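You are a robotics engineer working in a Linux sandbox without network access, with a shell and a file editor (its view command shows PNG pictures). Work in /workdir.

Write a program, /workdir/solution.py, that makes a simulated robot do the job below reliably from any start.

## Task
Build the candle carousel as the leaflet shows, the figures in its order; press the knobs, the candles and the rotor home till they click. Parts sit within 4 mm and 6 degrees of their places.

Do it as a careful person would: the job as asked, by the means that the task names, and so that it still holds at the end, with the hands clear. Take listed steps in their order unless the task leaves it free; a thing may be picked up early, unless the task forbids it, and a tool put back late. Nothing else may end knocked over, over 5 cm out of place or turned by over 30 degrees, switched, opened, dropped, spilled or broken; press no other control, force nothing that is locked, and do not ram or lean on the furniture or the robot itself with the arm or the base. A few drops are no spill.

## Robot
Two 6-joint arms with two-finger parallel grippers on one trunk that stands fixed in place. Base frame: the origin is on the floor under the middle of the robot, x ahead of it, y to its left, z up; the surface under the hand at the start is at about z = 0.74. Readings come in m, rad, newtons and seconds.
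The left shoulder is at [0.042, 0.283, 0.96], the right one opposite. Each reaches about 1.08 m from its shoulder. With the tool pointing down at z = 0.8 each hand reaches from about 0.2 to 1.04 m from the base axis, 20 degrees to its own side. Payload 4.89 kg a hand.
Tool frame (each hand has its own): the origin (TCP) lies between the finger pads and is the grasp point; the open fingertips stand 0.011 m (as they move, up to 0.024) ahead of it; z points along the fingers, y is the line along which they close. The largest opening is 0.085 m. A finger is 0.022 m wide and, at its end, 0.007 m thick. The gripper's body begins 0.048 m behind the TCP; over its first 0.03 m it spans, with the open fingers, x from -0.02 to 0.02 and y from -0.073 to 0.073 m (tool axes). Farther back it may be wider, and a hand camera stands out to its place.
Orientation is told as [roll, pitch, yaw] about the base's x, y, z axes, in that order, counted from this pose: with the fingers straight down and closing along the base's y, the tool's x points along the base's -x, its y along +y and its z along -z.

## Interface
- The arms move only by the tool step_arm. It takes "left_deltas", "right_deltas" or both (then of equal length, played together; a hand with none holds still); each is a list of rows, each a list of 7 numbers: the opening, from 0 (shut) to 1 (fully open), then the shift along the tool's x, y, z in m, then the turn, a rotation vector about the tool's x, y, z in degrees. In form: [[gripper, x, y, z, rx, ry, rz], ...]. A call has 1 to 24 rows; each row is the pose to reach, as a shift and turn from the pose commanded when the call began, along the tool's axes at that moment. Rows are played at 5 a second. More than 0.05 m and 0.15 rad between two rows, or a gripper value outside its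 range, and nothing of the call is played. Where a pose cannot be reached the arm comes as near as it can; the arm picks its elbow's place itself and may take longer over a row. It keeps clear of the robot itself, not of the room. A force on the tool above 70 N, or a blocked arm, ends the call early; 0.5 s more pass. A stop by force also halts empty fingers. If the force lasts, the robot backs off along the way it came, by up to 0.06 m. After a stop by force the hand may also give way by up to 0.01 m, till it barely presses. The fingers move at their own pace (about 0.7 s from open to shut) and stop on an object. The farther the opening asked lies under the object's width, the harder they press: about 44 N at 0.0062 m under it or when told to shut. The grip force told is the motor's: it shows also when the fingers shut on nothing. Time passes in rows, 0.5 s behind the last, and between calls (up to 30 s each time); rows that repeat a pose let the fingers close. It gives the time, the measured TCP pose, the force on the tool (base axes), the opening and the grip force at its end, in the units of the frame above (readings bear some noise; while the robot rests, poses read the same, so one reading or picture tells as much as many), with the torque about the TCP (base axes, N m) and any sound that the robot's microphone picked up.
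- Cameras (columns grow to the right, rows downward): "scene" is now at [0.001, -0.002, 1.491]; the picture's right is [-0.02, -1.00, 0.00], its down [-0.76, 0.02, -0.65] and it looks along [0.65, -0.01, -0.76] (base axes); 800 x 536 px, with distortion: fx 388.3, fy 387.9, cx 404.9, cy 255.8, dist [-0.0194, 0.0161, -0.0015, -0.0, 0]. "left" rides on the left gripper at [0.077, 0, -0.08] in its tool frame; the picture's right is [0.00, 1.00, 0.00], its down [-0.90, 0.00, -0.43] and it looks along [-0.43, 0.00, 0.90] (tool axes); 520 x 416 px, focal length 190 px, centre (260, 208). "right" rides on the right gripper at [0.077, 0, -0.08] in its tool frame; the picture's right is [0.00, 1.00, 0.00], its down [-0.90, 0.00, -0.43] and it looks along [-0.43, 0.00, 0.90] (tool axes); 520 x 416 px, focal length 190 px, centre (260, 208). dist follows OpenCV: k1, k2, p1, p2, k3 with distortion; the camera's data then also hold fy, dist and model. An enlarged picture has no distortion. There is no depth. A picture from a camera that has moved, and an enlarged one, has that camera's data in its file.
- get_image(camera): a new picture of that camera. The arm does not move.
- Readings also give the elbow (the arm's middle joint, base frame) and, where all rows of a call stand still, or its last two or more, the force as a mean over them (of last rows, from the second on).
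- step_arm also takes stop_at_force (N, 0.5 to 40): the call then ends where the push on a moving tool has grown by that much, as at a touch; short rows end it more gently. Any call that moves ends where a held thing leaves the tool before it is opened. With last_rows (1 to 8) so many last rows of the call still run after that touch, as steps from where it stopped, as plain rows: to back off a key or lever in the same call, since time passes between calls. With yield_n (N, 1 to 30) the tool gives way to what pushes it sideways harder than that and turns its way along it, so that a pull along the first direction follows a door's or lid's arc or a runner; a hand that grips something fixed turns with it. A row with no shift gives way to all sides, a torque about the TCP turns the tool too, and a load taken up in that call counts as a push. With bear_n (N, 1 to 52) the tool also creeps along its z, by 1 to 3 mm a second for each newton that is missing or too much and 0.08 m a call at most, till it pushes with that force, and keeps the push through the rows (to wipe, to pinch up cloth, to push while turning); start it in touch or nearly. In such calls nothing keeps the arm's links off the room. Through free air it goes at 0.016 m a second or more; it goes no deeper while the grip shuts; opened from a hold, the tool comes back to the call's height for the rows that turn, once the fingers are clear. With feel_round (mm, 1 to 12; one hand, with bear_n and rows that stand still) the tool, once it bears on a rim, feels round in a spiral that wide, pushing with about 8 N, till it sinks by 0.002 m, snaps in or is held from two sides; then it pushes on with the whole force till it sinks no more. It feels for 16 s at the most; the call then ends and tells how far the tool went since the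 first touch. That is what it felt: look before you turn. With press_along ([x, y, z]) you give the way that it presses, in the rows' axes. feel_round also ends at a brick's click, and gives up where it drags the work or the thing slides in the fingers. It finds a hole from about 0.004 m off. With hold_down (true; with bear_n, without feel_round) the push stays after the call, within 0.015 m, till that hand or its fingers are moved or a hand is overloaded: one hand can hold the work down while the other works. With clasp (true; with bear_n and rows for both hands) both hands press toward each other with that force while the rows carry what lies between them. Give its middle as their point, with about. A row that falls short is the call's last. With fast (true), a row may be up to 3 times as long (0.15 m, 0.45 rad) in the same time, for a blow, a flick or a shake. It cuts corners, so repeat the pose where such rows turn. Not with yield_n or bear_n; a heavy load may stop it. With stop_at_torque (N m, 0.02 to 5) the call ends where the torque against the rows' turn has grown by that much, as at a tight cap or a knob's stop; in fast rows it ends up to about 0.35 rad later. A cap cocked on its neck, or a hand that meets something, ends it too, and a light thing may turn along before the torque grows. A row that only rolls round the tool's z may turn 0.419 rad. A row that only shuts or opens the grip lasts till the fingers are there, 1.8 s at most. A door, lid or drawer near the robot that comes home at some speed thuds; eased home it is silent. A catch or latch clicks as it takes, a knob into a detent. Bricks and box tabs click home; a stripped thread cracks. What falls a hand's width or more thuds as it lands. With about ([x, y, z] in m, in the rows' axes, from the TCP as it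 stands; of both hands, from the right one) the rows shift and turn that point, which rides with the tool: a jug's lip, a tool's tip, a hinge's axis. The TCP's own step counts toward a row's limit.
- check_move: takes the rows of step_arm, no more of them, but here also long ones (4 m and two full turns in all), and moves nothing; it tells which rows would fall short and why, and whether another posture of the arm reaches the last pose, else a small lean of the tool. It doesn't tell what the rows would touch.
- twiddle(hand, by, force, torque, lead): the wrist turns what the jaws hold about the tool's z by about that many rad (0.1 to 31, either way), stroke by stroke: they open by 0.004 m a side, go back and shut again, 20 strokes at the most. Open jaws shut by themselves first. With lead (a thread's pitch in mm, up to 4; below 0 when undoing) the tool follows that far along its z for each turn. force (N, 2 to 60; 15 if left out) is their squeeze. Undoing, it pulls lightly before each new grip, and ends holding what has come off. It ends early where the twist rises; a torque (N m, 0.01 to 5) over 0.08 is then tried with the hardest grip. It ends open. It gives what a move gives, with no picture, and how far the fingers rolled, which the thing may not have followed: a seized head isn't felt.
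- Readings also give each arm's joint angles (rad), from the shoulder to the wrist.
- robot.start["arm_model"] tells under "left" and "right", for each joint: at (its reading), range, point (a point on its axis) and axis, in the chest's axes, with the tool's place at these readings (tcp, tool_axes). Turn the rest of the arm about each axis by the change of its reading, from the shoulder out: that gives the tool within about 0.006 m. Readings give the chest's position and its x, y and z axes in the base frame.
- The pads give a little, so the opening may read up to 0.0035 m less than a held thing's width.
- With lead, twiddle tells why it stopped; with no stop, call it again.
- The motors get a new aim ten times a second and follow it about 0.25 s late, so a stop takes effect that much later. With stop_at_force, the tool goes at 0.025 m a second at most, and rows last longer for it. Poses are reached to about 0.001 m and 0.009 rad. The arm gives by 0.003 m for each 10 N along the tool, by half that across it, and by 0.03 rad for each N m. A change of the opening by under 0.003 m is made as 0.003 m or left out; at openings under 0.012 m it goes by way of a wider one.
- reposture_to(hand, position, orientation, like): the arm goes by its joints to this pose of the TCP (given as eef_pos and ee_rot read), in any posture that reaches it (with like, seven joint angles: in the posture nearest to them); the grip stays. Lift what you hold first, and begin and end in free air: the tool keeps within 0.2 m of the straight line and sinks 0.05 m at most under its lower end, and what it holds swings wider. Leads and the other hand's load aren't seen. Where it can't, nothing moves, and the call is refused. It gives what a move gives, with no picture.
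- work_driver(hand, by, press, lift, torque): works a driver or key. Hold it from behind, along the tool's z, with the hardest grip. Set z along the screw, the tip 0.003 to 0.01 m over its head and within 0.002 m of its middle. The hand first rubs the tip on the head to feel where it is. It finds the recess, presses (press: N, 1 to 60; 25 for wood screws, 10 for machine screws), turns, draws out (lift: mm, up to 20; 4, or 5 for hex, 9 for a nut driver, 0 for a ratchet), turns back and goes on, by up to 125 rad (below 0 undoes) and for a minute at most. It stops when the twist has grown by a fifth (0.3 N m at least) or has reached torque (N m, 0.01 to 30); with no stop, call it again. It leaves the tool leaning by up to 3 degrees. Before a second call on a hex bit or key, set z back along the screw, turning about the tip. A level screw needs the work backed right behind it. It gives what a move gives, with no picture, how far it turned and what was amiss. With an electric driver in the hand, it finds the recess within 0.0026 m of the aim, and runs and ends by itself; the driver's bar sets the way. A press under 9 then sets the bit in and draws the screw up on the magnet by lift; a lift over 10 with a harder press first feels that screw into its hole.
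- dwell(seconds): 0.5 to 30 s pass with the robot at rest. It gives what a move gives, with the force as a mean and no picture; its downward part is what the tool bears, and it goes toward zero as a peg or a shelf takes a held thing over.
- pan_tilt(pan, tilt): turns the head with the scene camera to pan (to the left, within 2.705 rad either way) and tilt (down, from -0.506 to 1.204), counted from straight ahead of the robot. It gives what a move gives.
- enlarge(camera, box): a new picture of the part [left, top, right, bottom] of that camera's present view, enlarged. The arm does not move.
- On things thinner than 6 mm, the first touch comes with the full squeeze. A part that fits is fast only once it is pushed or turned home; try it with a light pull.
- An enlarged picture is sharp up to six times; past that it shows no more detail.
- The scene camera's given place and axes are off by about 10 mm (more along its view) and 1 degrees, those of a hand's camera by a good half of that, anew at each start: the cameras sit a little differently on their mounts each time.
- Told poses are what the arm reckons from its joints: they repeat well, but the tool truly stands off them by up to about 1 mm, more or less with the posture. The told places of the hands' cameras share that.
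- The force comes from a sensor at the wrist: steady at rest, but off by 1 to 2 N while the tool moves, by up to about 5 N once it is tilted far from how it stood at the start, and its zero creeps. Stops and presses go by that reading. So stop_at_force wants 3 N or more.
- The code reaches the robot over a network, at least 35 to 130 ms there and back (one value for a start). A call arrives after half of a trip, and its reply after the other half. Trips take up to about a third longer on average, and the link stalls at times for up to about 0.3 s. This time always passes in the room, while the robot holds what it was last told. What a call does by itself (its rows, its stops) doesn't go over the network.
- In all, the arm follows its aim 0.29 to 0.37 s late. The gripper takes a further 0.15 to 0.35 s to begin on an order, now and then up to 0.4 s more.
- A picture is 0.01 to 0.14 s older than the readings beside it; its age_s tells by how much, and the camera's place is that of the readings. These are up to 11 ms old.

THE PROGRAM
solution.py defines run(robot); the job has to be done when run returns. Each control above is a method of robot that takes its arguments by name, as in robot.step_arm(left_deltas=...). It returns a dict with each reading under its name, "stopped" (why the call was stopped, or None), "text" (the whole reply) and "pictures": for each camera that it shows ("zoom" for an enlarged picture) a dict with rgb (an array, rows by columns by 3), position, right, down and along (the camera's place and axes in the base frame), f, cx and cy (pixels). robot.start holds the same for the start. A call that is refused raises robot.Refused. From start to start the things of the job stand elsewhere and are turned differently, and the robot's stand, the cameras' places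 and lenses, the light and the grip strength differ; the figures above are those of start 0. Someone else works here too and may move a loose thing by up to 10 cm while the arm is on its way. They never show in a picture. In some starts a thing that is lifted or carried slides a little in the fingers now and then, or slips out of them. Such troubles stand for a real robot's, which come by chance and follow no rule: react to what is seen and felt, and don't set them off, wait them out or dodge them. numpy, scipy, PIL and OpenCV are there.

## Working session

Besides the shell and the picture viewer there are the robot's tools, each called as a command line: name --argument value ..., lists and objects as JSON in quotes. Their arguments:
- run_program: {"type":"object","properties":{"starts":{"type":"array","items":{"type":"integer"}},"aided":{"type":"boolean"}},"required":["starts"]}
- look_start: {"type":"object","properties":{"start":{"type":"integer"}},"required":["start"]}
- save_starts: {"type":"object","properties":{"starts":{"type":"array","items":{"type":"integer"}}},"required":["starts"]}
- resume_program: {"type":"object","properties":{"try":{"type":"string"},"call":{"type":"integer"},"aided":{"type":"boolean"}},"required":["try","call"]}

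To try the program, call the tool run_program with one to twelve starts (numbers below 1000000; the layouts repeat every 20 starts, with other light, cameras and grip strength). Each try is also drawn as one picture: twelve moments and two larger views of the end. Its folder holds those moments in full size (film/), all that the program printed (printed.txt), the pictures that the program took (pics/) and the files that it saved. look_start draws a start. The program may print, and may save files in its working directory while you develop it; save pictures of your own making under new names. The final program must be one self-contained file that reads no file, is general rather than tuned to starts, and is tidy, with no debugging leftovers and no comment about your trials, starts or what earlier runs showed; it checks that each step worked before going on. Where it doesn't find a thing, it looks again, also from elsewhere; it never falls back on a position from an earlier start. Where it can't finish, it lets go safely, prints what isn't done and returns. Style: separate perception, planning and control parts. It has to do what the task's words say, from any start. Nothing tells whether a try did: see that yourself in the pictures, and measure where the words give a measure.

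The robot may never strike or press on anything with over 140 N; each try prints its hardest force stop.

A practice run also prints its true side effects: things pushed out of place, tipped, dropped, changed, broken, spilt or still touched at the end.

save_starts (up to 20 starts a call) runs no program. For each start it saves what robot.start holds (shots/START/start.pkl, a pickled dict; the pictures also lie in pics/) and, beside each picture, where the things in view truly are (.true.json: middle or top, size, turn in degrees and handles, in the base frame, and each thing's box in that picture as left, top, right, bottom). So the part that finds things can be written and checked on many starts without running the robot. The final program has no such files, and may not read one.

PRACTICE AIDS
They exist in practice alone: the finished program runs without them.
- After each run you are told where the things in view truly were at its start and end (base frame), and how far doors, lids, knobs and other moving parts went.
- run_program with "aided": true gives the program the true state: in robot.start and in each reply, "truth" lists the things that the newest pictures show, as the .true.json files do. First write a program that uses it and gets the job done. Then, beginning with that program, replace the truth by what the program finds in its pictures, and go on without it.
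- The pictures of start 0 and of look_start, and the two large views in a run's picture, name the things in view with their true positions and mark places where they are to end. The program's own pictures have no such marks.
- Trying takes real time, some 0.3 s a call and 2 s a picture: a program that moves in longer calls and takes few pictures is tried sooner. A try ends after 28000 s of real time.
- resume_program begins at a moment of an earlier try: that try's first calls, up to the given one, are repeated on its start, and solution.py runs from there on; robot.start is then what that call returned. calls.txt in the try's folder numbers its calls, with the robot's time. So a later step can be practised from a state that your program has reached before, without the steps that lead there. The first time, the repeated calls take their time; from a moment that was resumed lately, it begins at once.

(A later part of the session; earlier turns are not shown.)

```bash
cd /workdir; cat src/planner.py
```

```text
from kinematics import *
# ======================================================================================
# Planning, part 2: free room and routes.
# ======================================================================================

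LINK_RADIUS = 0.045
WRIST_RADIUS, WRIST_START, WRIST_END = 0.039, -0.096, -0.2
SIGHT_LINE = np.linspace((0.077, 0, -0.08), (0.02, 0, -0.005), 10)
TOUCHING = 0.5 * MM
TRAVEL_ROOM = 12 * MM
DETOURS = ((0.6, 0.1, 1.08), (0.5, 0.25, 1.15), (0.6, 0.1, 1.22), (0.7, 0.3, 1.15))


def rows_along(corners, stride, swing=0.13):
    """Poses from the first corner through the others, at most `stride` m and `swing` rad apart."""
    poses = []
    for start, end in zip(corners, corners[1:]):
        step = inverse(start) @ end
        count = int(max(np.linalg.norm(step[:3, 3]) / stride, np.linalg.norm(turn_vector(step[:3, :3])) / swing)) + 1
        poses += [between(start, end, (k + 1) / count) for k in range(count)]
    return poses


def at_height(pose, height):
    return shifted(pose, UP * (height - pose[2, 3]))


def hand_angles(tool):
    return Rotation.from_matrix(tool[:3, :3] @ tool_axes(0)).as_euler("ZXY")


def righted(tool):
    """A pose somewhat higher, with the fingers straight down."""
    return make_pose(tool[:3, 3] + UP * 0.06, tool_axes(hand_angles(tool)[0]))


def glides(start, end):
    """Straight ways between two tool poses, with the hand turning the short and the long way round."""
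    first, last = hand_angles(start), hand_angles(end)
    short = wrap(last - first)
    for change in (short, short - (np.copysign(2 * np.pi, short[0]), 0, 0)):
        count = int(max(np.linalg.norm((end - start)[:3, 3]) / 0.035, np.linalg.norm(change) / 0.125)) + 1
        yield [make_pose((start + share * (end - start))[:3, 3],
                         Rotation.from_euler("ZXY", first + share * change).as_matrix() @ tool_axes(0))
               for share in np.linspace(0, 1, count + 1)]


class Room:
    """The free room for one arm with a given opening and load (a thing in the tool's frame).

    headroom: how far the hand has to stay over the floor.
    """

    def __init__(self, obstacles, floor, kinematics, opening, load=None, headroom=0.0):
        self.obstacles, self.floor, self.kinematics, self.headroom = obstacles, floor, kinematics, headroom
        blocks, extras = zip(*hand_blocks(round(opening, 3)))
        self.middles, self.halves = np.array([(block.middle, block.half) for block in blocks]).transpose(1, 0, 2)
        self.vertices = np.array([block.vertices for block in blocks])
        self.extras = np.array([*extras, 4 * MM, 15 * MM])
        self.load = None if load is None else load.cloud[::len(load.cloud) // 200 + 1]

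    def gaps(self, tool, links, reaching_down):
        """How far each piece of the hand, the wrist and the arm stays from everything else.

        Fingers that are `reaching_down` may end close over the table or over a thing.
        """
        near = self.obstacles.query_ball_point(transform(tool, (0, 0, -0.085)), 0.15)
        points = np.vstack([self.obstacles.data[near], UP * 9])
        local = transform(inverse(tool), points)
        soles = transform(tool, self.vertices)[..., 2].min(axis=1)
        excess = np.maximum(np.abs(local[:, None] - self.middles) - self.halves, 0)
        distances = np.sqrt(np.einsum("ijk,ijk->ij", excess, excess))
        finger = (self.extras[:-2] == 0) & reaching_down
        distances[finger & (points[:, 2:] < soles - TOUCHING)] = 1
        hand = np.minimum(distances.min(axis=0), np.where(finger, 1, soles - self.floor - self.headroom))
        wrist = np.hypot(np.maximum(np.hypot(*local[:, :2].T) - WRIST_RADIUS, 0),
                         local[:, 2] - np.clip(local[:, 2], WRIST_END, WRIST_START)).min()
        arm = min(self.obstacles.query(links, distance_upper_bound=0.1)[0].min(), links[:, 2].min() - self.floor)
        return np.r_[hand, wrist, arm - LINK_RADIUS]

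    def is_blind(self, tool):
        """Whether something stands between the camera and the fingers."""
        return self.obstacles.query(transform(tool, SIGHT_LINE), distance_upper_bound=9 * MM)[0].min() < np.inf

    def crowding(self, tool):
        """A cost that grows as the arm comes close to things or to its limits; infinite if it meets either."""
        posture = self.kinematics.posture(tool)
        if posture is None:
            return np.inf
        gaps = self.gaps(tool, posture[1], True)
        if gaps.min() < TOUCHING:
            return np.inf
        strain = 3 * np.exp(-self.kinematics.leeway(posture[0]) / 0.05)
        return np.exp((self.extras - gaps) / (3 * MM)).sum() + strain + 1.5 * self.is_blind(tool)

    def is_roomy(self, tool):
        """Whether the arm and its load stay well clear of everything."""
        posture = self.kinematics.posture(tool)
        if posture is None:
            return False
        if self.load is not None:
            load = transform(tool, self.load)
            gap = min(self.obstacles.query(load, distance_upper_bound=0.05)[0].min(), load[:, 2].min() - self.floor)
            if gap < 1.5 * TRAVEL_ROOM:
                return False
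        return np.all(self.gaps(tool, posture[1], False) > TRAVEL_ROOM + self.extras)

    def lookouts(self, tool, rise):
        """The lowest roomy pose at least `rise` over this one, and two beside it for a look from both sides."""
        for height in tool[2, 3] + rise + np.arange(0, 0.3, 0.015):
            top = at_height(tool, height)
            if self.is_roomy(top):
                for sides in ((-1, 1), (-2, 0), (2, 0)):
                    poses = [shifted(top, side * 0.035 * tool[:3, 1]) for side in sides]
                    if all(self.is_roomy(between(top, pose, share)) for pose in poses for share in (0.5, 1)):
                        return top, poses
        return None

    def tops(self, tool):
        """The roomy poses that are reached by going straight up from this one, which may be among things."""
        shaft = (shifted(tool, UP * rise) for rise in np.arange(0, 0.4, 0.012))
        shaft = itertools.dropwhile(lambda pose: not self.is_roomy(pose), shaft)
        shaft = itertools.takewhile(lambda pose: self.crowding(pose) < np.inf, shaft)
        return list(filter(self.is_roomy, list(shaft)[::3]))

    def glide(self, starts, ends):
        """The lowest straight and roomy way from one of the starts to one of the ends, or None.

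        It lingers at both ends, so that the arm cuts no corner.
        """
        for start, end in sorted(itertools.product(starts, ends), key=lambda pair: pair[0][2, 3] + pair[1][2, 3]):
            for poses in glides(start, end):
                postures = [self.kinematics.posture(pose) for pose in poses]
                if None in postures or np.abs(np.diff([joints for joints, _ in postures], axis=0)).max() > 0.6:
                    continue
                if all(map(self.is_roomy, poses)):
                    return [start, start, *poses, end, end]
        return None

    def route(self, start, goal):
        """Poses that lead up from the start, across and down to the goal, if need be by detours; or None."""
        exits, entries = self.tops(start), self.tops(goal)
        if not (exits and entries):
            return None
        stations = [exits, [righted(exits[0])], [righted(entries[0])], entries]
        stations += [[make_pose((x, self.kinematics.side * y, z), tool_axes(0))] for x, y, z in DETOURS]
        detours = range(4, len(stations))
        leg = functools.cache(lambda first, second: self.glide(stations[first], stations[second]))
        for vias in ((), (1,), (2,), (1, 2), *((k,) for k in detours), *((1, k, 2) for k in detours)):
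            pairs = list(zip((0, *vias), (*vias, 3)))
            if all(leg(*pair) for pair in pairs):
                return [*(pose for pair in pairs for pose in leg(*pair)), goal]
        return None


# ======================================================================================
# Planning, part 3: how to hold a part so that it can be both taken and put in.
# ======================================================================================

GRASP_PLAY = 10 * MM
RELEASE_PLAY = 7 * MM
TIP_ROOM = 1.5 * MM
LOOK_RISE = 0.06
AWKWARD = 3.0
SPINS = np.arange(0, 360, 15) * DEG
HANDY_AREA = np.array([(0.38, -0.4), (0.74, 0.4)])


@dataclass
class Grip:
    """Where a part is held: its width there and the height of the pads' lowest corner on it (mm).

    tilts: the angles (degrees) that the fingers may make with its axis when it stands;
    lower_soles: where else it may be held when it lies.
    """
    width: float
    sole: float
    tilts: tuple = (0, 15, 30, -15)
    lower_soles: tuple = ()

    def tool_pose(self, tilt, inset=None):
        """The tool's pose in the part's frame; the part's axis passes `inset` mm inside that corner."""
        inset = np.interp(abs(tilt), (0, 15, 40), (11, 6, 4)) if inset is None else inset
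        axes, side = tool_axes(0, tilt * DEG), np.copysign(1, tilt)
        corner = np.array([-side * inset, 0, self.sole]) * MM
        return make_pose(corner - axes @ (side * 11 * MM, 0, finger_reach(self.width * MM)), axes)


FIGURE_GRIP = Grip(24, 2, (0, 15, 25, 35, 45, -15, -30))
GRIPS = {BEARING: Grip(20, 8), SPINDLE: Grip(6, 130, lower_soles=(100, 70, 40)), TURNTABLE: Grip(17.5, 7.5, (35, 42, 50)),
         GNOME: FIGURE_GRIP, SNOWMAN: FIGURE_GRIP, FIR: FIGURE_GRIP, POST: Grip(16.5, 88, lower_soles=(62, 36)),
         CROSSBAR: Grip(24, 2, (0, 15, -15)), KNOB: Grip(18, 2), CANDLE: Grip(14, 34, lower_soles=(20,)),
         ROTOR: Grip(16, 24, (0, 15, -15))}


@dataclass(eq=False)
class Grasp:
    """The tool's pose in a part's frame as the fingers shut (`pick`) and once they have it (`hold`).

    slant: how much wider the part is between the fingers before they have turned it flush.
    """
    pick: np.ndarray
    hold: np.ndarray
    width: float
    cost: float
    slant: float = 0.0

    @property
    def opening(self):
        return self.width + self.slant + GRASP_PLAY


def off_the_table(part, tool, width):
    """A tool pose in the part's frame, drawn back till the open fingers clear the table; and by how much."""
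    corners = np.vstack([block.vertices for block, extra in hand_blocks(round(width + GRASP_PLAY, 3)) if not extra])
    world = part.pose @ tool
    sunk = part.cloud[:, 2].min() + TIP_ROOM - transform(world, corners)[:, 2].min()
    back = max(sunk, 0) / max(-world[2, 2], 1e-3)
    return tool @ make_pose(-back * UP), back


def width_between_pads(kind, tool):
    x, y, z = transform(inverse(tool), kind.cloud).T
    return 2 * np.abs(y[(np.abs(x) < 11 * MM) & (z < finger_reach(0))]).max(initial=0)


def standing_grasps(grip):
    """From any side. An upright hand is liked, with the camera on the side that sees the work."""
    for tilt, spin in itertools.product(grip.tilts, SPINS):
        hold = upright((0, 0, 0), spin) @ grip.tool_pose(tilt)
        yield Grasp(hold, hold, grip.width * MM, 0.4 * (tilt < 0) + 0.006 * abs(tilt))


def headstand_grasps(part):
    """So far aslant that the part can be laid on its side."""
    over = make_pose(UP * part.kind.height, END_OVER_END)
    for grasp in standing_grasps(replace(GRIPS[part.kind], sole=3, tilts=(45, -45))):
        yield replace(grasp, pick=over @ grasp.pick, hold=over @ grasp.hold)


def bar_grasps(part):
    """Across the middle of the bar; if the hand leans aside, the bar tips flush with the pads."""
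    grip = GRIPS[part.kind]
    for tilt, spin, roll in itertools.product(grip.tilts, (0, np.pi), (0, -4, 4, -8, 8)):
        tipped = make_pose(axes=turn([roll * DEG, 0, 0]))
        pick, _ = off_the_table(part, tipped @ upright((0, 0, 0), spin) @ grip.tool_pose(tilt), grip.width * MM)
        yield Grasp(pick, inverse(tipped) @ pick, grip.width * MM, 0.4 * (tilt < 0) + 0.01 * abs(tilt) + 0.15 * abs(roll))


def lying_grasps(part):
    """Across a part that lies on its side, with the fingers as deep as the table lets them."""
    grip, down = GRIPS[part.kind], heading(-part.pose[2, :2])
    for rank, sole in enumerate((grip.sole, *grip.lower_soles)):
        height = transform(part.pose, UP * (sole + 11) * MM)[2] - part.cloud[:, 2].min()
        depth = np.clip(height / MM, grip.width / 2, max(grip.width / 2, 9)) - TIP_ROOM / MM
        for tilt, side, roll in itertools.product((90, 80, 70, 60, 45), (1, -1), (0, -8, 8, -15, 15)):
            tool = replace(grip, sole=sole).tool_pose(side * tilt, 22 * np.cos(tilt * DEG) - depth)
            tool = upright((0, 0, 0), down + (90 - 90 * side + roll) * DEG) @ tool
            hold, back = off_the_table(part, tool, grip.width * MM)
            cost = 0.4 * (side < 0) + 0.012 * (90 - tilt) + 0.5 * back / MM + 0.3 * rank
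            yield Grasp(hold, hold, grip.width * MM, cost)


def endwise_grasps(part):
    """A short part that lies on its side, by its two ends: good only for moving it over the table."""
    for tilt, yaw in itertools.product((0, 15, 30, -15, -30), (-np.pi / 2, np.pi / 2)):
        axes = tool_axes(heading(part.pose[:3, 2]) + yaw, tilt * DEG)
        hold, _ = off_the_table(part, inverse(part.pose) @ make_pose(part.middle, axes), part.kind.height)
        yield Grasp(hold, hold, part.kind.height, 0.5 + 0.02 * abs(tilt))


def freeing_grasps(part):
    """Anywhere across a part that lies close beside something, even askew: good only for moving it over the table."""
    kind, along = part.kind, unit(part.pose[:3, 2] * (1, 1, 0))
    twists = [(0, 0), (15, 0), (-15, 0), (0, 15), (0, -15)] + [(0, 35), (0, -35)] * int(kind.height < 0.07)
    spots = np.linspace(3 * MM, kind.height - 3 * MM, int(kind.height / 0.013) + 2)
    for spot, tilt, yaw, (roll, skew) in itertools.product(spots, (0, 20, -20, 40, -40), (0, np.pi), twists):
        axes, point = turn(along * roll * DEG) @ tool_axes(heading(along) + yaw, tilt * DEG), make_pose(spot * UP)
        hold = inverse(part.pose) @ make_pose(transform(part.pose, spot * UP) - 0.014 * axes[:, 2], axes)
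        askew = point @ make_pose(axes=turn(part.pose[2, :3] * skew * DEG)) @ inverse(point)
        hold, _ = off_the_table(part, hold, width_between_pads(kind, hold))
        width = width_between_pads(kind, hold)
        if transform(inverse(hold), spot * UP)[2] < finger_reach(width) - 1.5 * MM:
            cost = 0.5 + 0.01 * abs(tilt) + 0.02 * abs(roll) + 0.06 * abs(skew) + 10 * abs(spot - kind.height / 2)
            yield Grasp(askew @ hold, hold, width, cost, max(width_between_pads(kind, askew @ hold) - width, 0))


def grasps_of(part):
    if part.kind is CROSSBAR:
        return list(bar_grasps(part))
    if stands_on_head(part.pose):
        return list(headstand_grasps(part))
    return list(lying_grasps(part) if lies(part.pose) else standing_grasps(GRIPS[part.kind]))


@dataclass(eq=False)
class Transfer:
    """A way to take a part somewhere: by which arm, held how, and to which pose."""
    arm: object
    grasp: Grasp
    goal: np.ndarray
    cost: float


class TransferPlanner:
    """Weighs the ways of moving one part by how near the arm comes to things at either end."""

    def __init__(self, arms, scene, part):
        self.arms, self.scene, self.part = arms, scene, part
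        self.before, self.after = scene.obstacles(), scene.obstacles(part)
        self.close_by = scene.obstacles(part, sway=part.kind not in (TURNTABLE, CROSSBAR))
        self.known = {}

    def room(self, arm, opening, hold=None):
        """The room on the way to the part, or, given how it is held, on the way with it."""
        load = None if hold is None else Thing(self.part.kind, inverse(hold))
        return Room(self.after if load else self.before, self.scene.floor, arm.kinematics, opening, load)

    def crowding(self, arm, tool, opening):
        key = (arm, opening, (tool.round(4) + 0.0).tobytes())
            failures = sum(np.linalg.norm(offset(pose, tool) / np.repeat((0.03, 0.4), 3)) < 1 for pose in arm.failed_at)
            self.known[key] = Room(self.close_by, self.scene.floor, arm.kinematics, opening).crowding(tool) + 2 * failures

    def shaft(self, arm, tool, opening, rise, hold=None):
        """The lookout over a pose, and what the way down from there adds to the pose's crowding."""
        key = (arm, opening, (tool.round(4) + 0.0).tobytes(), rise)
            top, _ = self.room(arm, opening, hold).lookouts(tool, rise) or (None, None)
            self.known[key] = top, np.inf
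            if top is not None:
                way = top[2, 3] - tool[2, 3]
                worst = max(self.crowding(arm, shifted(tool, UP * up), opening) for up in np.arange(0, way, 0.012))
                self.known[key] = top, worst - self.crowding(arm, tool, opening) + 2 * way

    def options(self, grasps, goals_for):
        for arm, grasp in itertools.product(self.arms, grasps):
            pick = self.part.pose @ grasp.pick
            taking = 0 if arm.load else grasp.cost + arm.effort + self.crowding(arm, pick, grasp.opening)
            for goal in goals_for(grasp) if taking < np.inf else ():
                place = goal @ grasp.hold
                swing = np.arccos(np.clip((np.sum(pick[:3, :3] * place[:3, :3]) - 1) / 2, -1, 1))
                cost = taking + self.crowding(arm, place, grasp.width + RELEASE_PLAY) + 0.12 * swing
                if cost < np.inf:
                    yield Transfer(arm, grasp, goal, cost)

    def best(self, grasps, goals_for, rise):
        """The best transfer with a clear route, coming in at least `rise` over one of a grasp's goals; or None."""
        best, routes_left = None, 25
        for option in sorted(self.options(grasps, goals_for), key=lambda option: option.cost):
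            if not routes_left or best and best.cost < option.cost + 0.6:
                break
            arm, grasp, pick = option.arm, option.grasp, self.part.pose @ option.grasp.pick
            opening = grasp.opening
            above_pick, taking = (pick, 0) if arm.load else self.shaft(arm, pick, opening, LOOK_RISE)
            above_goal, leaving = self.shaft(arm, option.goal @ grasp.hold, grasp.width + RELEASE_PLAY, rise, grasp.hold)
            option.cost += taking + leaving
            if option.cost < (best.cost if best else np.inf):
                routes_left -= 1
                if (self.room(arm, grasp.width, grasp.hold).route(pick, above_goal)
                        and (arm.load or self.room(arm, opening).route(arm.aim, above_pick))):
                    best = option
        return best

    def grasps(self):
        """The grasps to choose from: just the present one if the part is in a hand."""
        arm = self.arms[0]
        return [Grasp(inverse(arm.load.pose), inverse(arm.load.pose), arm.width, 0.0)] if arm.load else grasps_of(self.part)

    def to_seat(self, step):
        seat, period = self.scene.seat(step), {TURNTABLE: 4, CROSSBAR: 12, ROTOR: 3}.get(step.kind, 1)
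        seat = seat @ upright((0, 0, 0), heading((inverse(seat) @ self.scene.base.pose)[:3, 0]))
        goals = [seat @ upright((0, 0, 0), yaw) for yaw in SPINS[::period]]
        return self.best(self.grasps(), lambda grasp: goals, rise_for(step))

    def to_open_place(self):
        """A transfer to the place on the table that has the most room; a part that can stand is stood up there."""
        part, places = self.part, self.scene.places
        places = places[np.all((places[:, :2] > HANDY_AREA[0]) & (places[:, :2] < HANDY_AREA[1]), axis=1)]
        room = np.minimum(cKDTree(self.after.data[:, :2]).query(places[:, :2])[0], part.kind.length / 2 + 0.11)
        place = places[np.argmax(room - 0.05 * np.linalg.norm(places - part.middle, axis=1))]
        goals = np.array([upright(place, yaw) for yaw in SPINS])
        if stays_lying(part):
            return self.laid_at(goals)
        stood = self.best(self.grasps(), lambda grasp: goals, LOOK_RISE)
        if not lies(part.pose) or stood and stood.cost < 2 * AWKWARD:
            return stood
        return self.laid_at(np.array(sorted(goals, key=self.trouble_standing_up)[:5])) or stood

    def laid_at(self, goals):
        """A transfer that lays the part on its side at one of these places, rolled so that the hand comes from above."""
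        def goals_for(grasp):
            return goals @ lying_pose(self.part.kind) @ upright((0, 0, 0), -heading(grasp.hold[:3, 2]))

        if self.arms[0].load or not lies(self.part.pose) or stands_on_head(self.part.pose):
            return self.best(self.grasps(), goals_for, LOOK_RISE)
        endwise = list(endwise_grasps(self.part)) if self.part.kind in (KNOB, BEARING, SNOWMAN) else []
        return (self.best(self.grasps() + endwise, goals_for, LOOK_RISE)
                or self.best(list(freeing_grasps(self.part)), goals_for, LOOK_RISE))

    def trouble_standing_up(self, goal):
        """How crowded a hand is that takes the part, once it lies there, so far aslant that it can stand it up."""
        grip = GRIPS[self.part.kind]
        tool = shifted(goal @ lying_pose(self.part.kind) @ grip.tool_pose(45), UP * TIP_ROOM)
        return min(self.crowding(arm, tool, grip.width * MM + GRASP_PLAY) for arm in self.arms)

    def onto_top(self):
        """An arm, and the pose in which its shut fingertips rest on the part's top; or None."""
        top = transform(self.part.pose, UP * (self.part.kind.height + finger_reach(0)))
        options = itertools.product(self.arms, (make_pose(top, tool_axes(yaw)) for yaw in SPINS))
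        costs = [(self.crowding(arm, tool, 0) + arm.effort, arm, tool) for arm, tool in options]
        for cost, arm, tool in sorted(costs, key=lambda option: option[0]):
            if cost < np.inf and self.room(arm, 0).route(arm.aim, shifted(tool, UP * 0.02)):
                return arm, tool
        return None


def rise_for(step):
    """How high over its seat a part is brought for a look."""
    return step.depth * MM + 0.04


def stays_lying(part):
    """Whether a part is laid, not stood, on the table: it would not stand, or is handier as it lies."""
    return part.kind in (SPINDLE, POST) or part.kind is KNOB and lies(part.pose)


# ======================================================================================
# Planning, part 4: the way down onto a seat.
# ======================================================================================

CROSSBAR_DIP = 2.5 * DEG
RESTING_LEAN = 4.5 * DEG


def tipping(scene, figures):
    """The swing about the spindle's foot that takes the turntable to where the weight of these figures will tip it."""
    turntable, foot = scene.built[TURNTABLE_STEP].pose, make_pose(scene.built[SPINDLE_STEP].pose[:3, 3])
    heavy_side = turntable[:3, :2] @ sum(np.array(step.place[:2]) for step in figures)
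    if np.linalg.norm(heavy_side) < 1:
        return np.eye(4)
    axis = unit(UP + np.tan(RESTING_LEAN) * unit(heavy_side * (1, 1, 0)))
    return foot @ make_pose(axes=turn(np.cross(turntable[:3, 2], axis))) @ inverse(foot)


def gates_of(scene, step):
    """Where a part meets a tip or a mouth on its way down, as (pose, its own point there); and where it ends.

    The crossbar comes down aslant, so that it meets one post after the other.
    """
    seat, foot = scene.seat(step), np.zeros(3)
    if step.kind not in (TURNTABLE, CROSSBAR):
        return [(seat @ upright(UP * step.depth * MM), foot)], seat
    spindle = scene.built[SPINDLE_STEP]
    tip = transform(spindle.pose, UP * SPINDLE.height)
    if step.kind is TURNTABLE:
        seat = upright(spindle.pose[:3, 3] + np.array(step.place) * MM, heading(seat[:3, 0]))
        return [(make_pose(tip, seat[:3, :3]), foot), (at_height(seat, tip[2] - 0.02), foot)], seat
    first, second = (transform(scene.built[post].pose, UP * POST.height) for post in POST_STEPS)
    seat = at_height(upright((first + second) / 2, heading(first - second)), seat[2, 3])
    aslant, holes = seat[:3, :3] @ turn([0, CROSSBAR_DIP, 0]), np.c_[SOCKET_PLACES, (0, 0)] * MM
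    return [(make_pose(top - aslant @ hole, aslant), hole) for top, hole in zip((tip, first, second), (foot, *holes))], seat


class HoleSearch:
    """Where to aim next, given where a hole was expected and the spots at which a part did not go in."""

    SPOTS = table_grid(np.array([(-4, -4), (4.1, 4.1)]) * MM, 0.25 * MM, 0).reshape(-1, 3)

    def __init__(self, expected):
        self.spots = self.SPOTS + expected
        self.odds = np.exp(-np.linalg.norm(self.SPOTS, axis=1) / MM)

    def caught_from(self, spots):
        return np.exp(-(np.linalg.norm((spots[..., None, :] - self.spots)[..., :2], axis=-1) / (0.85 * MM)) ** 4)

    def rule_out(self, spot):
        self.odds *= 1 - 0.9 * self.caught_from(spot)

    def best_spot(self):
        return self.spots[np.argmax(self.caught_from(self.spots) @ self.odds)]
```

run_program --starts '[28,25,29,33]'

```text
start 28: the program ran to its end; ended at 907 s after 549 calls; force stops 0; side effects: none; picture: runs/027_start28/film.png
truly, at the start (base frame, m): carousel base middle [0.585, -0.07, 0.756], turned 90.0 degrees; spindle bearing middle [0.683, 0.102, 0.749], turned 135.0 degrees; carousel spindle middle [0.465, 0.17, 0.832], turned -88.0 degrees; carousel turntable middle [0.848, -0.163, 0.752], turned -61.0 degrees; wooden fir middle [0.589, 0.249, 0.766], turned 102.0 degrees; wooden snowman middle [0.711, 0.178, 0.763], turned -55.0 degrees; wooden gnome middle [0.355, 0.226, 0.766], turned 54.0 degrees; carousel post middle [0.468, 0.101, 0.819], turned -88.0 degrees; carousel post middle [0.462, 0.239, 0.819], turned -88.0 degrees; carousel crossbar middle [0.436, -0.029, 0.745], turned 101.0 degrees; post knob middle [0.74, -0.14, 0.749], turned -142.0 degrees; post knob middle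 [0.796, -0.02, 0.749], turned -124.0 degrees; carousel rotor middle [0.601, -0.298, 0.761], turned 179.0 degrees; carousel candle middle [0.52, 0.103, 0.778], turned -88.0 degrees; carousel candle middle [0.518, 0.149, 0.778], turned -88.0 degrees; carousel candle middle [0.516, 0.195, 0.778], turned -88.0 degrees
truly, at the end (base frame, m): carousel base middle [0.585, -0.07, 0.756], turned 90.0 degrees; spindle bearing middle [0.585, -0.071, 0.767], turned 129.0 degrees; carousel spindle middle [0.585, -0.071, 0.85], turned -90.0 degrees; carousel turntable middle [0.683, -0.092, 0.772], turned -92.0 degrees; wooden fir middle [0.589, 0.249, 0.766], turned 102.0 degrees; wooden snowman middle [0.711, 0.178, 0.763], turned -55.0 degrees; wooden gnome middle [0.355, 0.226, 0.766], turned 54.0 degrees; carousel post middle [0.468, 0.101, 0.819], turned -88.0 degrees; carousel post middle [0.462, 0.239, 0.819], turned -88.0 degrees; carousel crossbar middle [0.436, -0.029, 0.745], turned 101.0 degrees; post knob middle [0.74, -0.14, 0.749], turned -142.0 degrees; post knob middle [0.796, -0.02, 0.749], turned -124.0 degrees; carousel rotor middle [0.601, -0.298, 0.761], turned 179.0 degrees; carousel candle middle [0.52, 0.103, 0.778], turned -88.0 degrees; carousel candle middle [0.518, 0.149, 0.778], turned -88.0 degrees; carousel candle middle [0.516, 0.195, 0.778], turned -88.0 degrees
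e: the turntable slipped out of the fingers.
[233]   NOT HOME bearing [ -1.4  -0.3  -2.9   0.2   0.2 -74.9]
Trouble: there is no way to get at the bearing.
Trouble: there is no way to get at the bearing.
Trouble: there is no way to get at the bearing.
Trouble: there is no way to get at the bearing.
Trouble: there is no way to get at the bearing.
Trouble: there is no way to get at the bearing.
Not done: bearing, spindle, turntable, gnome, snowman, fir, post, post, crossbar, knob, knob, candle, candle, candle, candle, rotor.
END t=907 open ['bearing', 'spindle', 'turntable', 'gnome', 'snowman', 'fir', 'post', 'post', 'crossbar', 'knob', 'knob', 'candle', 'candle', 'candle', 'candle', 'rotor']

real 913 s, cpu 115, calls 549, pics 267

start 25: the program ran to its end; ended at 1628 s after 1110 calls; force stops 0; side effects: none; picture: runs/027_start25/film.png
truly, at the start (base frame, m): carousel base middle [0.622, -0.033, 0.756], turned -90.0 degrees; spindle bearing middle [0.531, -0.299, 0.749], turned 68.0 degrees; carousel spindle middle [0.733, -0.282, 0.832], turned 101.0 degrees; carousel turntable middle [0.424, 0.143, 0.752], turned 1.0 degrees; wooden fir middle [0.421, -0.021, 0.766], turned -168.0 degrees; wooden snowman middle [0.545, -0.219, 0.763], turned 104.0 degrees; wooden gnome middle [0.498, -0.367, 0.766], turned -91.0 degrees; carousel post middle [0.72, -0.215, 0.819], turned 101.0 degrees; carousel post middle [0.747, -0.35, 0.819], turned 101.0 degrees; carousel crossbar middle [0.765, -0.03, 0.745], turned -90.0 degrees; post knob middle [0.81, -0.333, 0.749], turned 113.0 degrees; post knob middle [0.443, -0.139, 0.749], turned 138.0 degrees; carousel rotor middle [0.683, 0.225, 0.761], turned 171.0 degrees; carousel candle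 middle [0.669, -0.225, 0.778], turned 101.0 degrees; carousel candle middle [0.678, -0.27, 0.778], turned 101.0 degrees; carousel candle middle [0.687, -0.315, 0.778], turned 101.0 degrees
truly, at the end (base frame, m): carousel base middle [0.622, -0.033, 0.756], turned -90.0 degrees; spindle bearing middle [0.622, -0.033, 0.767], turned 70.0 degrees; carousel spindle middle [0.619, -0.037, 0.85], turned 104.0 degrees; carousel turntable middle [0.62, -0.035, 0.796], turned 30.0 degrees; wooden fir middle [0.637, -0.067, 0.816], turned -158.0 degrees; wooden snowman middle [0.638, -0.004, 0.816], turned 47.0 degrees; wooden gnome middle [0.583, -0.036, 0.816], turned -53.0 degrees; carousel post middle [0.623, -0.107, 0.832], turned 78.0 degrees; carousel post middle [0.621, 0.041, 0.832], turned 105.0 degrees; carousel crossbar middle [0.4, 0.179, 0.745], turned 150.0 degrees; post knob middle [0.81, -0.333, 0.749], turned 113.0 degrees; post knob middle [0.443, -0.139, 0.749], turned 138.0 degrees; carousel rotor middle [0.683, 0.225, 0.761], turned 171.0 degrees; carousel candle middle [0.668, -0.225, 0.778], turned 102.0 degrees; carousel candle middle [0.677, -0.27, 0.778], turned 102.0 degrees; carousel candle middle [0.686, -0.315, 0.778], turned 102.0 degrees
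ost slipped out of the fingers.
Trouble: the crossbar does not go down.
Trouble: the crossbar slid in the fingers.
[787]   NOT HOME gnome [ 2.   3.   1.7  0.2  0.4 -0. ]
[787]   NOT HOME snowman [ 2.7 -3.3  0.5  0.8  1.   0. ]
Trouble: there is no way to get at the snowman.
Trouble: there is no way to get at the snowman.
Trouble: there is no way to get at the snowman.
Trouble: there is no way to get at the snowman.
Trouble: there is no way to get at the snowman.
Trouble: there is no way to get at the snowman.
Not done: snowman, crossbar, knob, knob, candle, candle, candle, candle, rotor.
END t=1628 open ['snowman', 'crossbar', 'knob', 'knob', 'candle', 'candle', 'candle', 'candle', 'rotor']

real 1863 s, cpu 187, calls 1110, pics 509

start 29: the program ran to its end; ended at 1865 s after 1147 calls; force stops 0; side effects: none; picture: runs/027_start29/film.png
truly, at the start (base frame, m): carousel base middle [0.669, 0.036, 0.756], turned -94.0 degrees; spindle bearing middle [0.663, -0.143, 0.749], turned -178.0 degrees; carousel spindle middle [0.79, -0.235, 0.832], turned 89.0 degrees; carousel turntable middle [0.61, 0.234, 0.752], turned -113.0 degrees; wooden fir middle [0.861, -0.381, 0.766], turned 135.0 degrees; wooden snowman middle [0.614, -0.143, 0.763], turned -136.0 degrees; wooden gnome middle [0.604, -0.258, 0.766], turned -84.0 degrees; carousel post middle [0.791, -0.166, 0.819], turned 89.0 degrees; carousel post middle [0.788, -0.304, 0.819], turned 89.0 degrees; carousel crossbar middle [0.83, -0.036, 0.745], turned -85.0 degrees; post knob middle [0.582, -0.193, 0.749], turned -41.0 degrees; post knob middle [0.521, 0.034, 0.749], turned 154.0 degrees; carousel rotor middle [0.78, 0.235, 0.761], turned 90.0 degrees; carousel candle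 middle [0.739, -0.164, 0.778], turned 89.0 degrees; carousel candle middle [0.738, -0.21, 0.778], turned 89.0 degrees; carousel candle middle [0.737, -0.256, 0.778], turned 89.0 degrees
truly, at the end (base frame, m): carousel base middle [0.669, 0.036, 0.756], turned -94.0 degrees; spindle bearing middle [0.672, 0.037, 0.77], turned 173.0 degrees; carousel spindle middle [0.72, 0.036, 0.839], turned 100.0 degrees; carousel turntable middle [0.69, 0.037, 0.795], turned -91.0 degrees; wooden fir middle [0.716, 0.005, 0.802], turned 141.0 degrees; wooden snowman middle [0.715, 0.067, 0.8], turned 174.0 degrees; wooden gnome middle [0.399, -0.059, 0.766], turned 10.0 degrees; carousel post middle [0.664, -0.038, 0.832], turned 86.0 degrees; carousel post middle [0.674, 0.11, 0.832], turned 47.0 degrees; carousel crossbar middle [0.44, 0.24, 0.745], turned 0.0 degrees; post knob middle [0.538, -0.151, 0.749], turned -133.0 degrees; post knob middle [0.521, 0.034, 0.749], turned 154.0 degrees; carousel rotor middle [0.78, 0.235, 0.761], turned 90.0 degrees; carousel candle middle [0.739, -0.164, 0.778], turned 89.0 degrees; carousel candle middle [0.738, -0.21, 0.778], turned 89.0 degrees; carousel candle middle [0.737, -0.256, 0.778], turned 89.0 degrees
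no way to get at the post.
Trouble: the post slipped out of the fingers.
Trouble: the crossbar slipped out of the fingers.
Trouble: the arm did not arrive.
Trouble: the crossbar does not go down.
[1105]   NOT HOME gnome [ 2.7  4.2  0.7  0.4  1.  -0. ]
[1105]   NOT HOME snowman [-1.9 -2.3  6.6 -0.5  0.1  0. ]
[1105]   NOT HOME fir [ 0.1 -0.  -8.9  0.4  0.9 -0. ]
Trouble: the turntable is not where it was put.
Trouble: no spindle was found.
Not done: spindle, turntable, gnome, snowman, fir, crossbar, knob, knob, candle, candle, candle, candle, rotor.
END t=1865 open ['spindle', 'turntable', 'gnome', 'snowman', 'fir', 'crossbar', 'knob', 'knob', 'candle', 'candle', 'candle', 'candle', 'rotor']

real 2026 s, cpu 206, calls 1147, pics 517

start 33: the program ran to its end; ended at 1856 s after 1129 calls; force stops 0; side effects: none; picture: runs/027_start33/film.png
truly, at the start (base frame, m): carousel base middle [0.663, 0.076, 0.756], turned -89.0 degrees; spindle bearing middle [0.502, -0.182, 0.749], turned -169.0 degrees; carousel spindle middle [0.784, -0.142, 0.832], turned 94.0 degrees; carousel turntable middle [0.458, 0.242, 0.752], turned 127.0 degrees; wooden fir middle [0.598, -0.167, 0.766], turned -119.0 degrees; wooden snowman middle [0.774, -0.271, 0.763], turned 129.0 degrees; wooden gnome middle [0.917, -0.257, 0.766], turned 73.0 degrees; carousel post middle [0.78, -0.073, 0.819], turned 94.0 degrees; carousel post middle [0.789, -0.211, 0.819], turned 94.0 degrees; carousel crossbar middle [0.493, -0.014, 0.745], turned 76.0 degrees; post knob middle [0.923, -0.203, 0.749], turned 144.0 degrees; post knob middle [0.596, -0.106, 0.749], turned 115.0 degrees; carousel rotor middle [0.706, 0.35, 0.761], turned 91.0 degrees; carousel candle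 middle [0.728, -0.077, 0.778], turned 94.0 degrees; carousel candle middle [0.731, -0.123, 0.778], turned 94.0 degrees; carousel candle middle [0.734, -0.169, 0.778], turned 94.0 degrees
truly, at the end (base frame, m): carousel base middle [0.665, 0.138, 0.756], turned -89.0 degrees; spindle bearing middle [0.661, 0.163, 0.768], turned 122.0 degrees; carousel spindle middle [0.403, -0.28, 0.746], turned -37.0 degrees; carousel turntable middle [0.458, 0.242, 0.752], turned 120.0 degrees; wooden fir middle [0.598, -0.167, 0.766], turned -119.0 degrees; wooden snowman middle [0.774, -0.271, 0.763], turned 129.0 degrees; wooden gnome middle [0.917, -0.257, 0.766], turned 73.0 degrees; carousel post middle [0.78, -0.073, 0.819], turned 94.0 degrees; carousel post middle [0.789, -0.211, 0.819], turned 94.0 degrees; carousel crossbar middle [0.493, -0.014, 0.745], turned 76.0 degrees; post knob middle [0.923, -0.203, 0.749], turned 144.0 degrees; post knob middle [0.596, -0.106, 0.749], turned 115.0 degrees; carousel rotor middle [0.706, 0.35, 0.761], turned 91.0 degrees; carousel candle middle [0.728, -0.077, 0.778], turned 94.0 degrees; carousel candle middle [0.731, -0.123, 0.778], turned 94.0 degrees; carousel candle middle [0.734, -0.169, 0.778], turned 94.0 degrees
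ipped out of the fingers.
[680]   NOT HOME bearing [  1.2   0.3  -4.6   0.    0.  -89.7]
[724]  recovered; loose: WANTED ['spindle']
Trouble: the bearing is not where it was.
Trouble: the bearing is not home.
Trouble: the spindle is not where it was.
Trouble: the bearing is not where it was.
Trouble: the bearing is not home.
Trouble: the spindle is not where it was.
Trouble: the bearing is not where it was put.
Not done: spindle, turntable, gnome, snowman, fir, post, post, crossbar, knob, knob, candle, candle, candle, candle, rotor.
END t=1856 open ['spindle', 'turntable', 'gnome', 'snowman', 'fir', 'post', 'post', 'crossbar', 'knob', 'knob', 'candle', 'candle', 'candle', 'candle', 'rotor']

real 1866 s, cpu 233, calls 1129, pics 454
```

```bash
cd /workdir; for r in 28 25 29 33; do echo == $r; grep "CONFIRM\|FORCED\|Trouble\| plan \|built \|UNDO\|NOT HOME\|recovered" runs/027_start$r/full.txt | cut -c1-200 | head -90; done
```

```text
== 28
[59]  plan bearing left pick 105/15/0 place 105/15/0 cost 0.3 
[71]   FORCED SLIP bearing [682. 102. 773.]
Trouble: the bearing slipped out of the fingers.
[133]   CONFIRM bearing 3 [681. 101. 749.] lean 0 q0.86 -> [([681.0, 102.0, 749.0], 0, 0.98)]
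[133]  recovered; loose:  []
[133]  plan bearing left pick 101/15/0 place 105/15/0 cost 0.3 
[168]  built bearing [-0.1 -0.2  0. ] lean 0.3
[168]  plan spindle left pick -88/-0/0 place -90/0/-0 cost 0.2 
[205]  built spindle [-0.2  0.4  0. ] lean 0.2
[205]  plan turntable left pick -91/42/0 place -120/42/-0 cost 1.2 
[216]   FORCED SLIP turntable [628. -80. 993.]
Trouble: the turntable slipped out of the fingers.
[233]   NOT HOME bearing [ -1.4  -0.3  -2.9   0.2   0.2 -74.9]
[233]   UNDO bearing
[233]   UNDO spindle
[275]   CONFIRM spindle 3 [584. -71. 850.] lean 0 q0.85 -> [([583.0, -70.0, 850.0], 0, 0.9)]
[283]   CONFIRM turntable 3 [682. -93. 772.] lean 24 q0.84 -> [([681.0, -92.0, 773.0], 24, 0.8)]
[283]  recovered; loose:  []
Trouble: there is no way to get at the bearing.
[336]  recovered; loose:  []
Trouble: there is no way to get at the bearing.
[389]  recovered; loose:  []
Trouble: there is no way to get at the bearing.
[442]  recovered; loose:  []
Trouble: there is no way to get at the bearing.
[495]  recovered; loose:  []
Trouble: there is no way to get at the bearing.
[548]  recovered; loose:  []
Trouble: there is no way to get at the bearing.
== 25
[59]  plan bearing left pick -120/30/0 place -120/30/-0 cost 0.5 
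[93]  built bearing [-0.5 -0.   0. ] lean 0.2
[93]  plan spindle left pick -79/30/0 place -75/30/-0 cost 0.4 
[97]  plan spindle left pick -79/30/-0 place -75/30/-0 cost 0.4 
[133]  built spindle [-0.  -0.6  0. ] lean 0.0
[133]  plan turntable left pick -134/42/0 place -105/42/0 cost 1.0 
[175]  built turntable [ 0.1 -0.4 -0. ] lean 3.9
[175]  plan gnome right pick -60/25/0 place 0/29/-1 cost 1.2 
[233]  built gnome [-0.1 -0.5 -0. ] lean 6.8
[233]  plan snowman right pick -75/35/0 place -105/34/7 cost 1.1 
[244]   FORCED SLIP snowman [ 550. -197.  817.]
Trouble: the snowman slipped out of the fingers.
[308]   CONFIRM snowman 4 [ 544. -219.  765.] lean 0 q0.77 -> [([544.0, -219.0, 765.0], 0, 0.72)]
[308]  recovered; loose:  []
[308]  plan snowman right pick -69/35/0 place -105/33/7 cost 1.1 
[362]  built snowman [ 0.3 -0.   0. ] lean 5.2
[362]  plan fir right pick 120/35/0 place 120/30/-1 cost 1.1 
[373]   FORCED SLIP fir [420. -20. 791.]
Trouble: the fir slipped out of the fingers.
[436]   CONFIRM fir 4 [409. -19. 767.] lean 0 q0.65 -> [([409.0, -19.0, 767.0], 0, 0.66)]
[436]  recovered; loose:  []
[436]  plan fir right pick 106/35/0 place 105/31/-4 cost 1.1 
[491]  built fir [-0.2  0.3  0. ] lean 4.4
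[491]  plan post right pick 41/-0/0 place 45/-0/-0 cost 0.3 
[495]  plan post right pick 41/-0/-0 place 45/-0/-0 cost 0.3 
[530]  built post [-0.4  0.2  0. ] lean 0.1
[530]  plan post right pick -49/-0/0 place -45/0/-0 cost 0.3 
[534]  plan post right pick -49/0/-0 place -45/0/-0 cost 0.3 
[544]   FORCED SLIP post [ 718. -214.  844.]
Trouble: the post slipped out of the fingers.
[604]   CONFIRM post 3 [ 718. -216.  818.] lean 0 q0.86 -> [([719.0, -215.0, 820.0], 0, 0.86)]
[604]  recovered; loose:  []
[604]  plan post right pick -46/-0/0 place -45/0/-0 cost 0.3 
[616]   FORCED SLIP post [ 689. -204.  891.]
Trouble: the post slipped out of the fingers.
[676]   CONFIRM post 3 [ 718. -215.  818.] lean 0 q0.90 -> [([718.0, -214.0, 820.0], 0, 0.78)]
[676]  recovered; loose:  []
[676]  plan post right pick -47/0/-0 place -45/0/-0 cost 0.3 
[713]  built post [-0.3 -0.5  0. ] lean 0.4
[713]  plan crossbar right pick 90/-0/-4 place 90/-0/0 cost 1.3 
Trouble: the crossbar does not go down.
[769]  recovered; loose:  ['crossbar']
Trouble: the crossbar slid in the fingers.
[787]   NOT HOME gnome [ 2.   3.   1.7  0.2  0.4 -0. ]
[787]   UNDO gnome
[787]   NOT HOME snowman [ 2.7 -3.3  0.5  0.8  1.   0. ]
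[787]   UNDO snowman
[787]  recovered; loose:  ['crossbar']
[796]  plan gnome right pick 6/37/0 place 0/37/0 cost 0.8 
[850]  built gnome [-0.4 -0.8 -0. ] lean 3.2
Trouble: there is no way to get at the snowman.
[901]  recovered; loose:  []
Trouble: there is no way to get at the snowman.
[954]  recovered; loose:  []
Trouble: there is no way to get at the snowman.
[1005]  recovered; loose:  []
Trouble: there is no way to get at the snowman.
[1058]  recovered; loose:  []
Trouble: there is no way to get at the snowman.
[1109]  recovered; loose:  []
Trouble: there is no way to get at the snowman.
== 29
[59]  plan bearing left pick -0/-0/0 place -4/-0/-0 cost 0.2 
[93]  built bearing [-0.3 -0.2 -0. ] lean 0.1
[93]  plan spindle left pick -61/30/0 place -64/30/-0 cost 0.4 
[104]   FORCED SLIP spindle [ 773. -206.  909.]
Trouble: the spindle slipped out of the fingers.
[154]  recovered; loose: WANTED ['spindle']
Trouble: no spindle was found.
[205]  recovered; loose: WANTED ['spindle']
Trouble: no spindle was found.
[263]   CONFIRM spindle 3 [ 799. -248.  831.] lean 13 q0.70 -> [([793.0, -247.0, 832.0], 10, 0.63)]
[263]  recovered; loose:  []
[263]  plan spindle right pick 75/9/4 place 71/-0/0 cost 0.2 
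Trouble: the fingers missed the spindle.
[324]  recovered; loose:  []
[324]  plan spindle right pick -105/-9/-5 place -109/0/-0 cost 0.2 
Trouble: the fingers missed the spindle.
[385]  recovered; loose:  []
[385]  plan spindle right pick 105/10/-0 place 101/-0/0 cost 0.3 
Trouble: the spindle is not where it was.
[447]   CONFIRM spindle 3 [ 793. -237.  830.] lean 3 q0.88 -> [([793.0, -238.0, 833.0], 3, 0.95)]
[447]  recovered; loose:  []
[447]  plan spindle right pick 105/2/1 place 101/-0/0 cost 0.2 
[481]  built spindle [-0.   0.6  0. ] lean 0.1
[481]  plan turntable right pick 52/42/0 place 71/42/0 cost 1.0 
[522]  built turntable [ 0.1 -0.3  0. ] lean 1.1
[522]  plan gnome right pick -0/35/0 place -4/35/-1 cost 0.8 
[576]  built gnome [-0.1  0.2  0. ] lean 6.0
[576]  plan snowman left pick -60/35/0 place -109/33/6 cost 1.3 
[633]  built snowman [-0.6 -0.1  0. ] lean 4.8
[633]  plan fir right pick -135/15/0 place -135/15/0 cost 0.6 STAGING
[655]  plan fir right pick 105/35/0 place 116/29/-0 cost 1.0 
[712]  built fir [0.1 0.3 0. ] lean 4.5
[712]  plan post right pick 134/-0/0 place 131/-0/0 cost 0.3 
[722]   FORCED SLIP post [ 788. -304.  844.]
Trouble: the post slipped out of the fingers.
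[783]   CONFIRM post 3 [ 788. -304.  819.] lean 0 q0.92 -> [([788.0, -304.0, 820.0], 0, 0.89)]
[793]   CONFIRM knob 4 [ 539. -151.  749.] lean 94 q0.96 -> [([539.0, -152.0, 749.0], 91, 0.87)]
[793]  recovered; loose:  []
Trouble: there is no way to get at the post.
[844]  recovered; loose:  []
[844]  plan post right pick 132/-0/0 place 131/-0/0 cost 0.3 
[856]   FORCED SLIP post [ 789. -304. 1000.]
Trouble: the post slipped out of the fingers.
[916]   CONFIRM post 3 [ 788. -304.  819.] lean 0 q0.91 -> [([788.0, -304.0, 819.0], 0, 0.89)]
[916]  recovered; loose:  []
[916]  plan post right pick 136/-0/-0 place 131/-0/0 cost 0.3 
[950]  built post [-0.5 -0.1 -0. ] lean 0.5
[950]  plan post right pick -46/-0/0 place -49/0/-0 cost 0.3 
[986]  built post [ 0.  -0.4 -0. ] lean 0.4
[986]  plan crossbar right pick -85/15/0 place -94/15/-0 cost 0.7 
[996]   FORCED SLIP crossbar [829. -36. 770.]
Trouble: the crossbar slipped out of the fingers.
Trouble: the arm did not arrive.
[1056]   CONFIRM crossbar 3 [829. -36. 745.] lean 0 q0.95 -> [([829.0, -36.0, 745.0], 0, 0.9)]
[1056]  recovered; loose:  []
[1056]  plan crossbar right pick -85/-0/0 place -94/0/-0 cost 0.6 
Trouble: the crossbar does not go down.
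[1105]   NOT HOME gnome [ 2.7  4.2  0.7  0.4  1.  -0. ]
[1105]   UNDO gnome
[1105]   NOT HOME snowman [-1.9 -2.3  6.6 -0.5  0.1  0. ]
[1105]   UNDO snowman
[1105]   NOT HOME fir [ 0.1 -0.  -8.9  0.4  0.9 -0. ]
[1105]   UNDO fir
[1105]  recovered; loose:  ['crossbar']
[1113]  plan gnome right pick 8/28/-0 place 11/29/-0 cost 0.8 
Trouble: the turntable is not where it was put.
[1137]   UNDO spindle
[1137]   UNDO turntable
[1137]  recovered; loose:  ['spindle', 'turntable', 'gnome']
Trouble: no spindle was found.
== 33
Trouble: the close views of the base do not agree.
[105]  plan bearing left pick -135/15/0 place -134/15/-0 cost 0.4 
[115]   FORCED SLIP bearing [ 501. -182.  773.]
Trouble: the bearing slipped out of the fingers.
[176]   CONFIRM bearing 3 [ 486. -172.  749.] lean 0 q0.78 -> [([487.0, -172.0, 750.0], 0, 0.96)]
[176]  recovered; loose:  []
[176]  plan bearing right pick 91/-0/0 place 91/0/0 cost 0.2 
[218]  built bearing [0.  0.1 0. ] lean 0.0
[218]  plan spindle right pick 94/-0/0 place 90/0/0 cost 0.2 
[229]   FORCED SLIP spindle [748. -17. 980.]
Trouble: the spindle slipped out of the fingers.
[284]   CONFIRM spindle 3 [731.  11. 765.] lean 92 q0.72 -> [([729.0, 11.0, 764.0], 92, 0.75)]
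[284]  recovered; loose:  []
[284]  plan spindle left pick 107/-22/0 place 95/70/0 cost 1.2 
Trouble: the spindle does not go down.
[378]  recovered; loose:  ['spindle']
Trouble: the spindle is not home.
[479]   UNDO spindle
[522]   CONFIRM spindle 3 [660.  84. 762.] lean 93 q0.77 -> [([661.0, 83.0, 763.0], 93, 0.8)]
[522]  recovered; loose:  []
[522]  plan spindle left pick -124/-23/0 place -115/70/-0 cost 1.1 
Trouble: the spindle is not home.
[571]   UNDO spindle
[614]   CONFIRM spindle 3 [670. 198. 762.] lean 93 q0.77 -> [([670.0, 198.0, 762.0], 93, 0.76)]
[614]  recovered; loose:  []
[614]  plan spindle left pick 47/-23/0 place 27/70/0 cost 1.1 
[650]  built spindle [ 0.4  0.1 -0. ] lean 0.2
[650]  plan turntable left pick -128/42/0 place -104/42/-0 cost 0.9 
[661]   FORCED SLIP turntable [457. 243. 777.]
Trouble: the turntable slipped out of the fingers.
[680]   NOT HOME bearing [  1.2   0.3  -4.6   0.    0.  -89.7]
[680]   UNDO bearing
[680]   UNDO spindle
[724]   CONFIRM turntable 4 [458. 243. 753.] lean 0 q0.87 -> [([458.0, 243.0, 753.0], 0, 0.84)]
[724]  recovered; loose: WANTED ['spindle']
[724]  plan bearing left pick 106/0/0 place 106/0/0 cost 1.5 
Trouble: the bearing is not where it was.
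[790]   CONFIRM spindle 3 [710.  59. 761.] lean 96 q0.57 -> [([713.0, 57.0, 759.0], 96, 0.62)]
[798]   CONFIRM bearing 3 [654. 109. 767.] lean 92 q0.96 -> [([654.0, 109.0, 767.0], 91, 0.98)]
[798]  recovered; loose:  []
[798]  plan bearing left pick 137/31/0 place 115/-60/0 cost 2.5 
Trouble: the bearing is not home.
[842]  recovered; loose:  []
[842]  plan spindle left pick -41/-26/0 place 28/70/0 cost 1.5 
Trouble: the spindle is not where it was.
[862]   UNDO bearing
[908]   CONFIRM spindle 4 [595.  88. 774.] lean 89 q0.71 -> [([595.0, 88.0, 774.0], 89, 0.86)]
[915]   CONFIRM bearing 3 [662. 141. 772.] lean 85 q0.92 -> [([661.0, 141.0, 772.0], 85, 0.98)]
[915]  recovered; loose:  []
[915]  plan bearing left pick -143/-40/0 place -141/45/-0 cost 1.3 
[919]  plan bearing left pick 56/-40/0 place 105/-36/-0 cost 1.8 STAGING
Trouble: the bearing is not where it was.
[977]  recovered; loose:  []
[977]  plan bearing right pick 56/-0/-15 place 104/4/0 cost 1.9 STAGING
[981]  plan bearing left pick -144/-40/0 place -141/45/-0 cost 1.6 
Trouble: the bearing is not home.
[1028]  recovered; loose:  []
[1028]  plan spindle left pick -142/-19/0 place -116/70/-0 cost 0.7 
Trouble: the spindle is not where it was.
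[1097]   CONFIRM spindle 4 [575. 123. 760.] lean 98 q0.73 -> [([575.0, 124.0, 761.0], 98, 0.77)]
[1097]  recovered; loose:  []
[1097]  plan spindle left pick -172/-38/-0 place -122/60/-0 cost 1.2 
Trouble: the bearing is not where it was put.
[1127]   CONFIRM spindle 1 [ 400. -280.  747.] lean 92 q1.00 -> [([402.0, -280.0, 743.0], 94, 0.71)]
```

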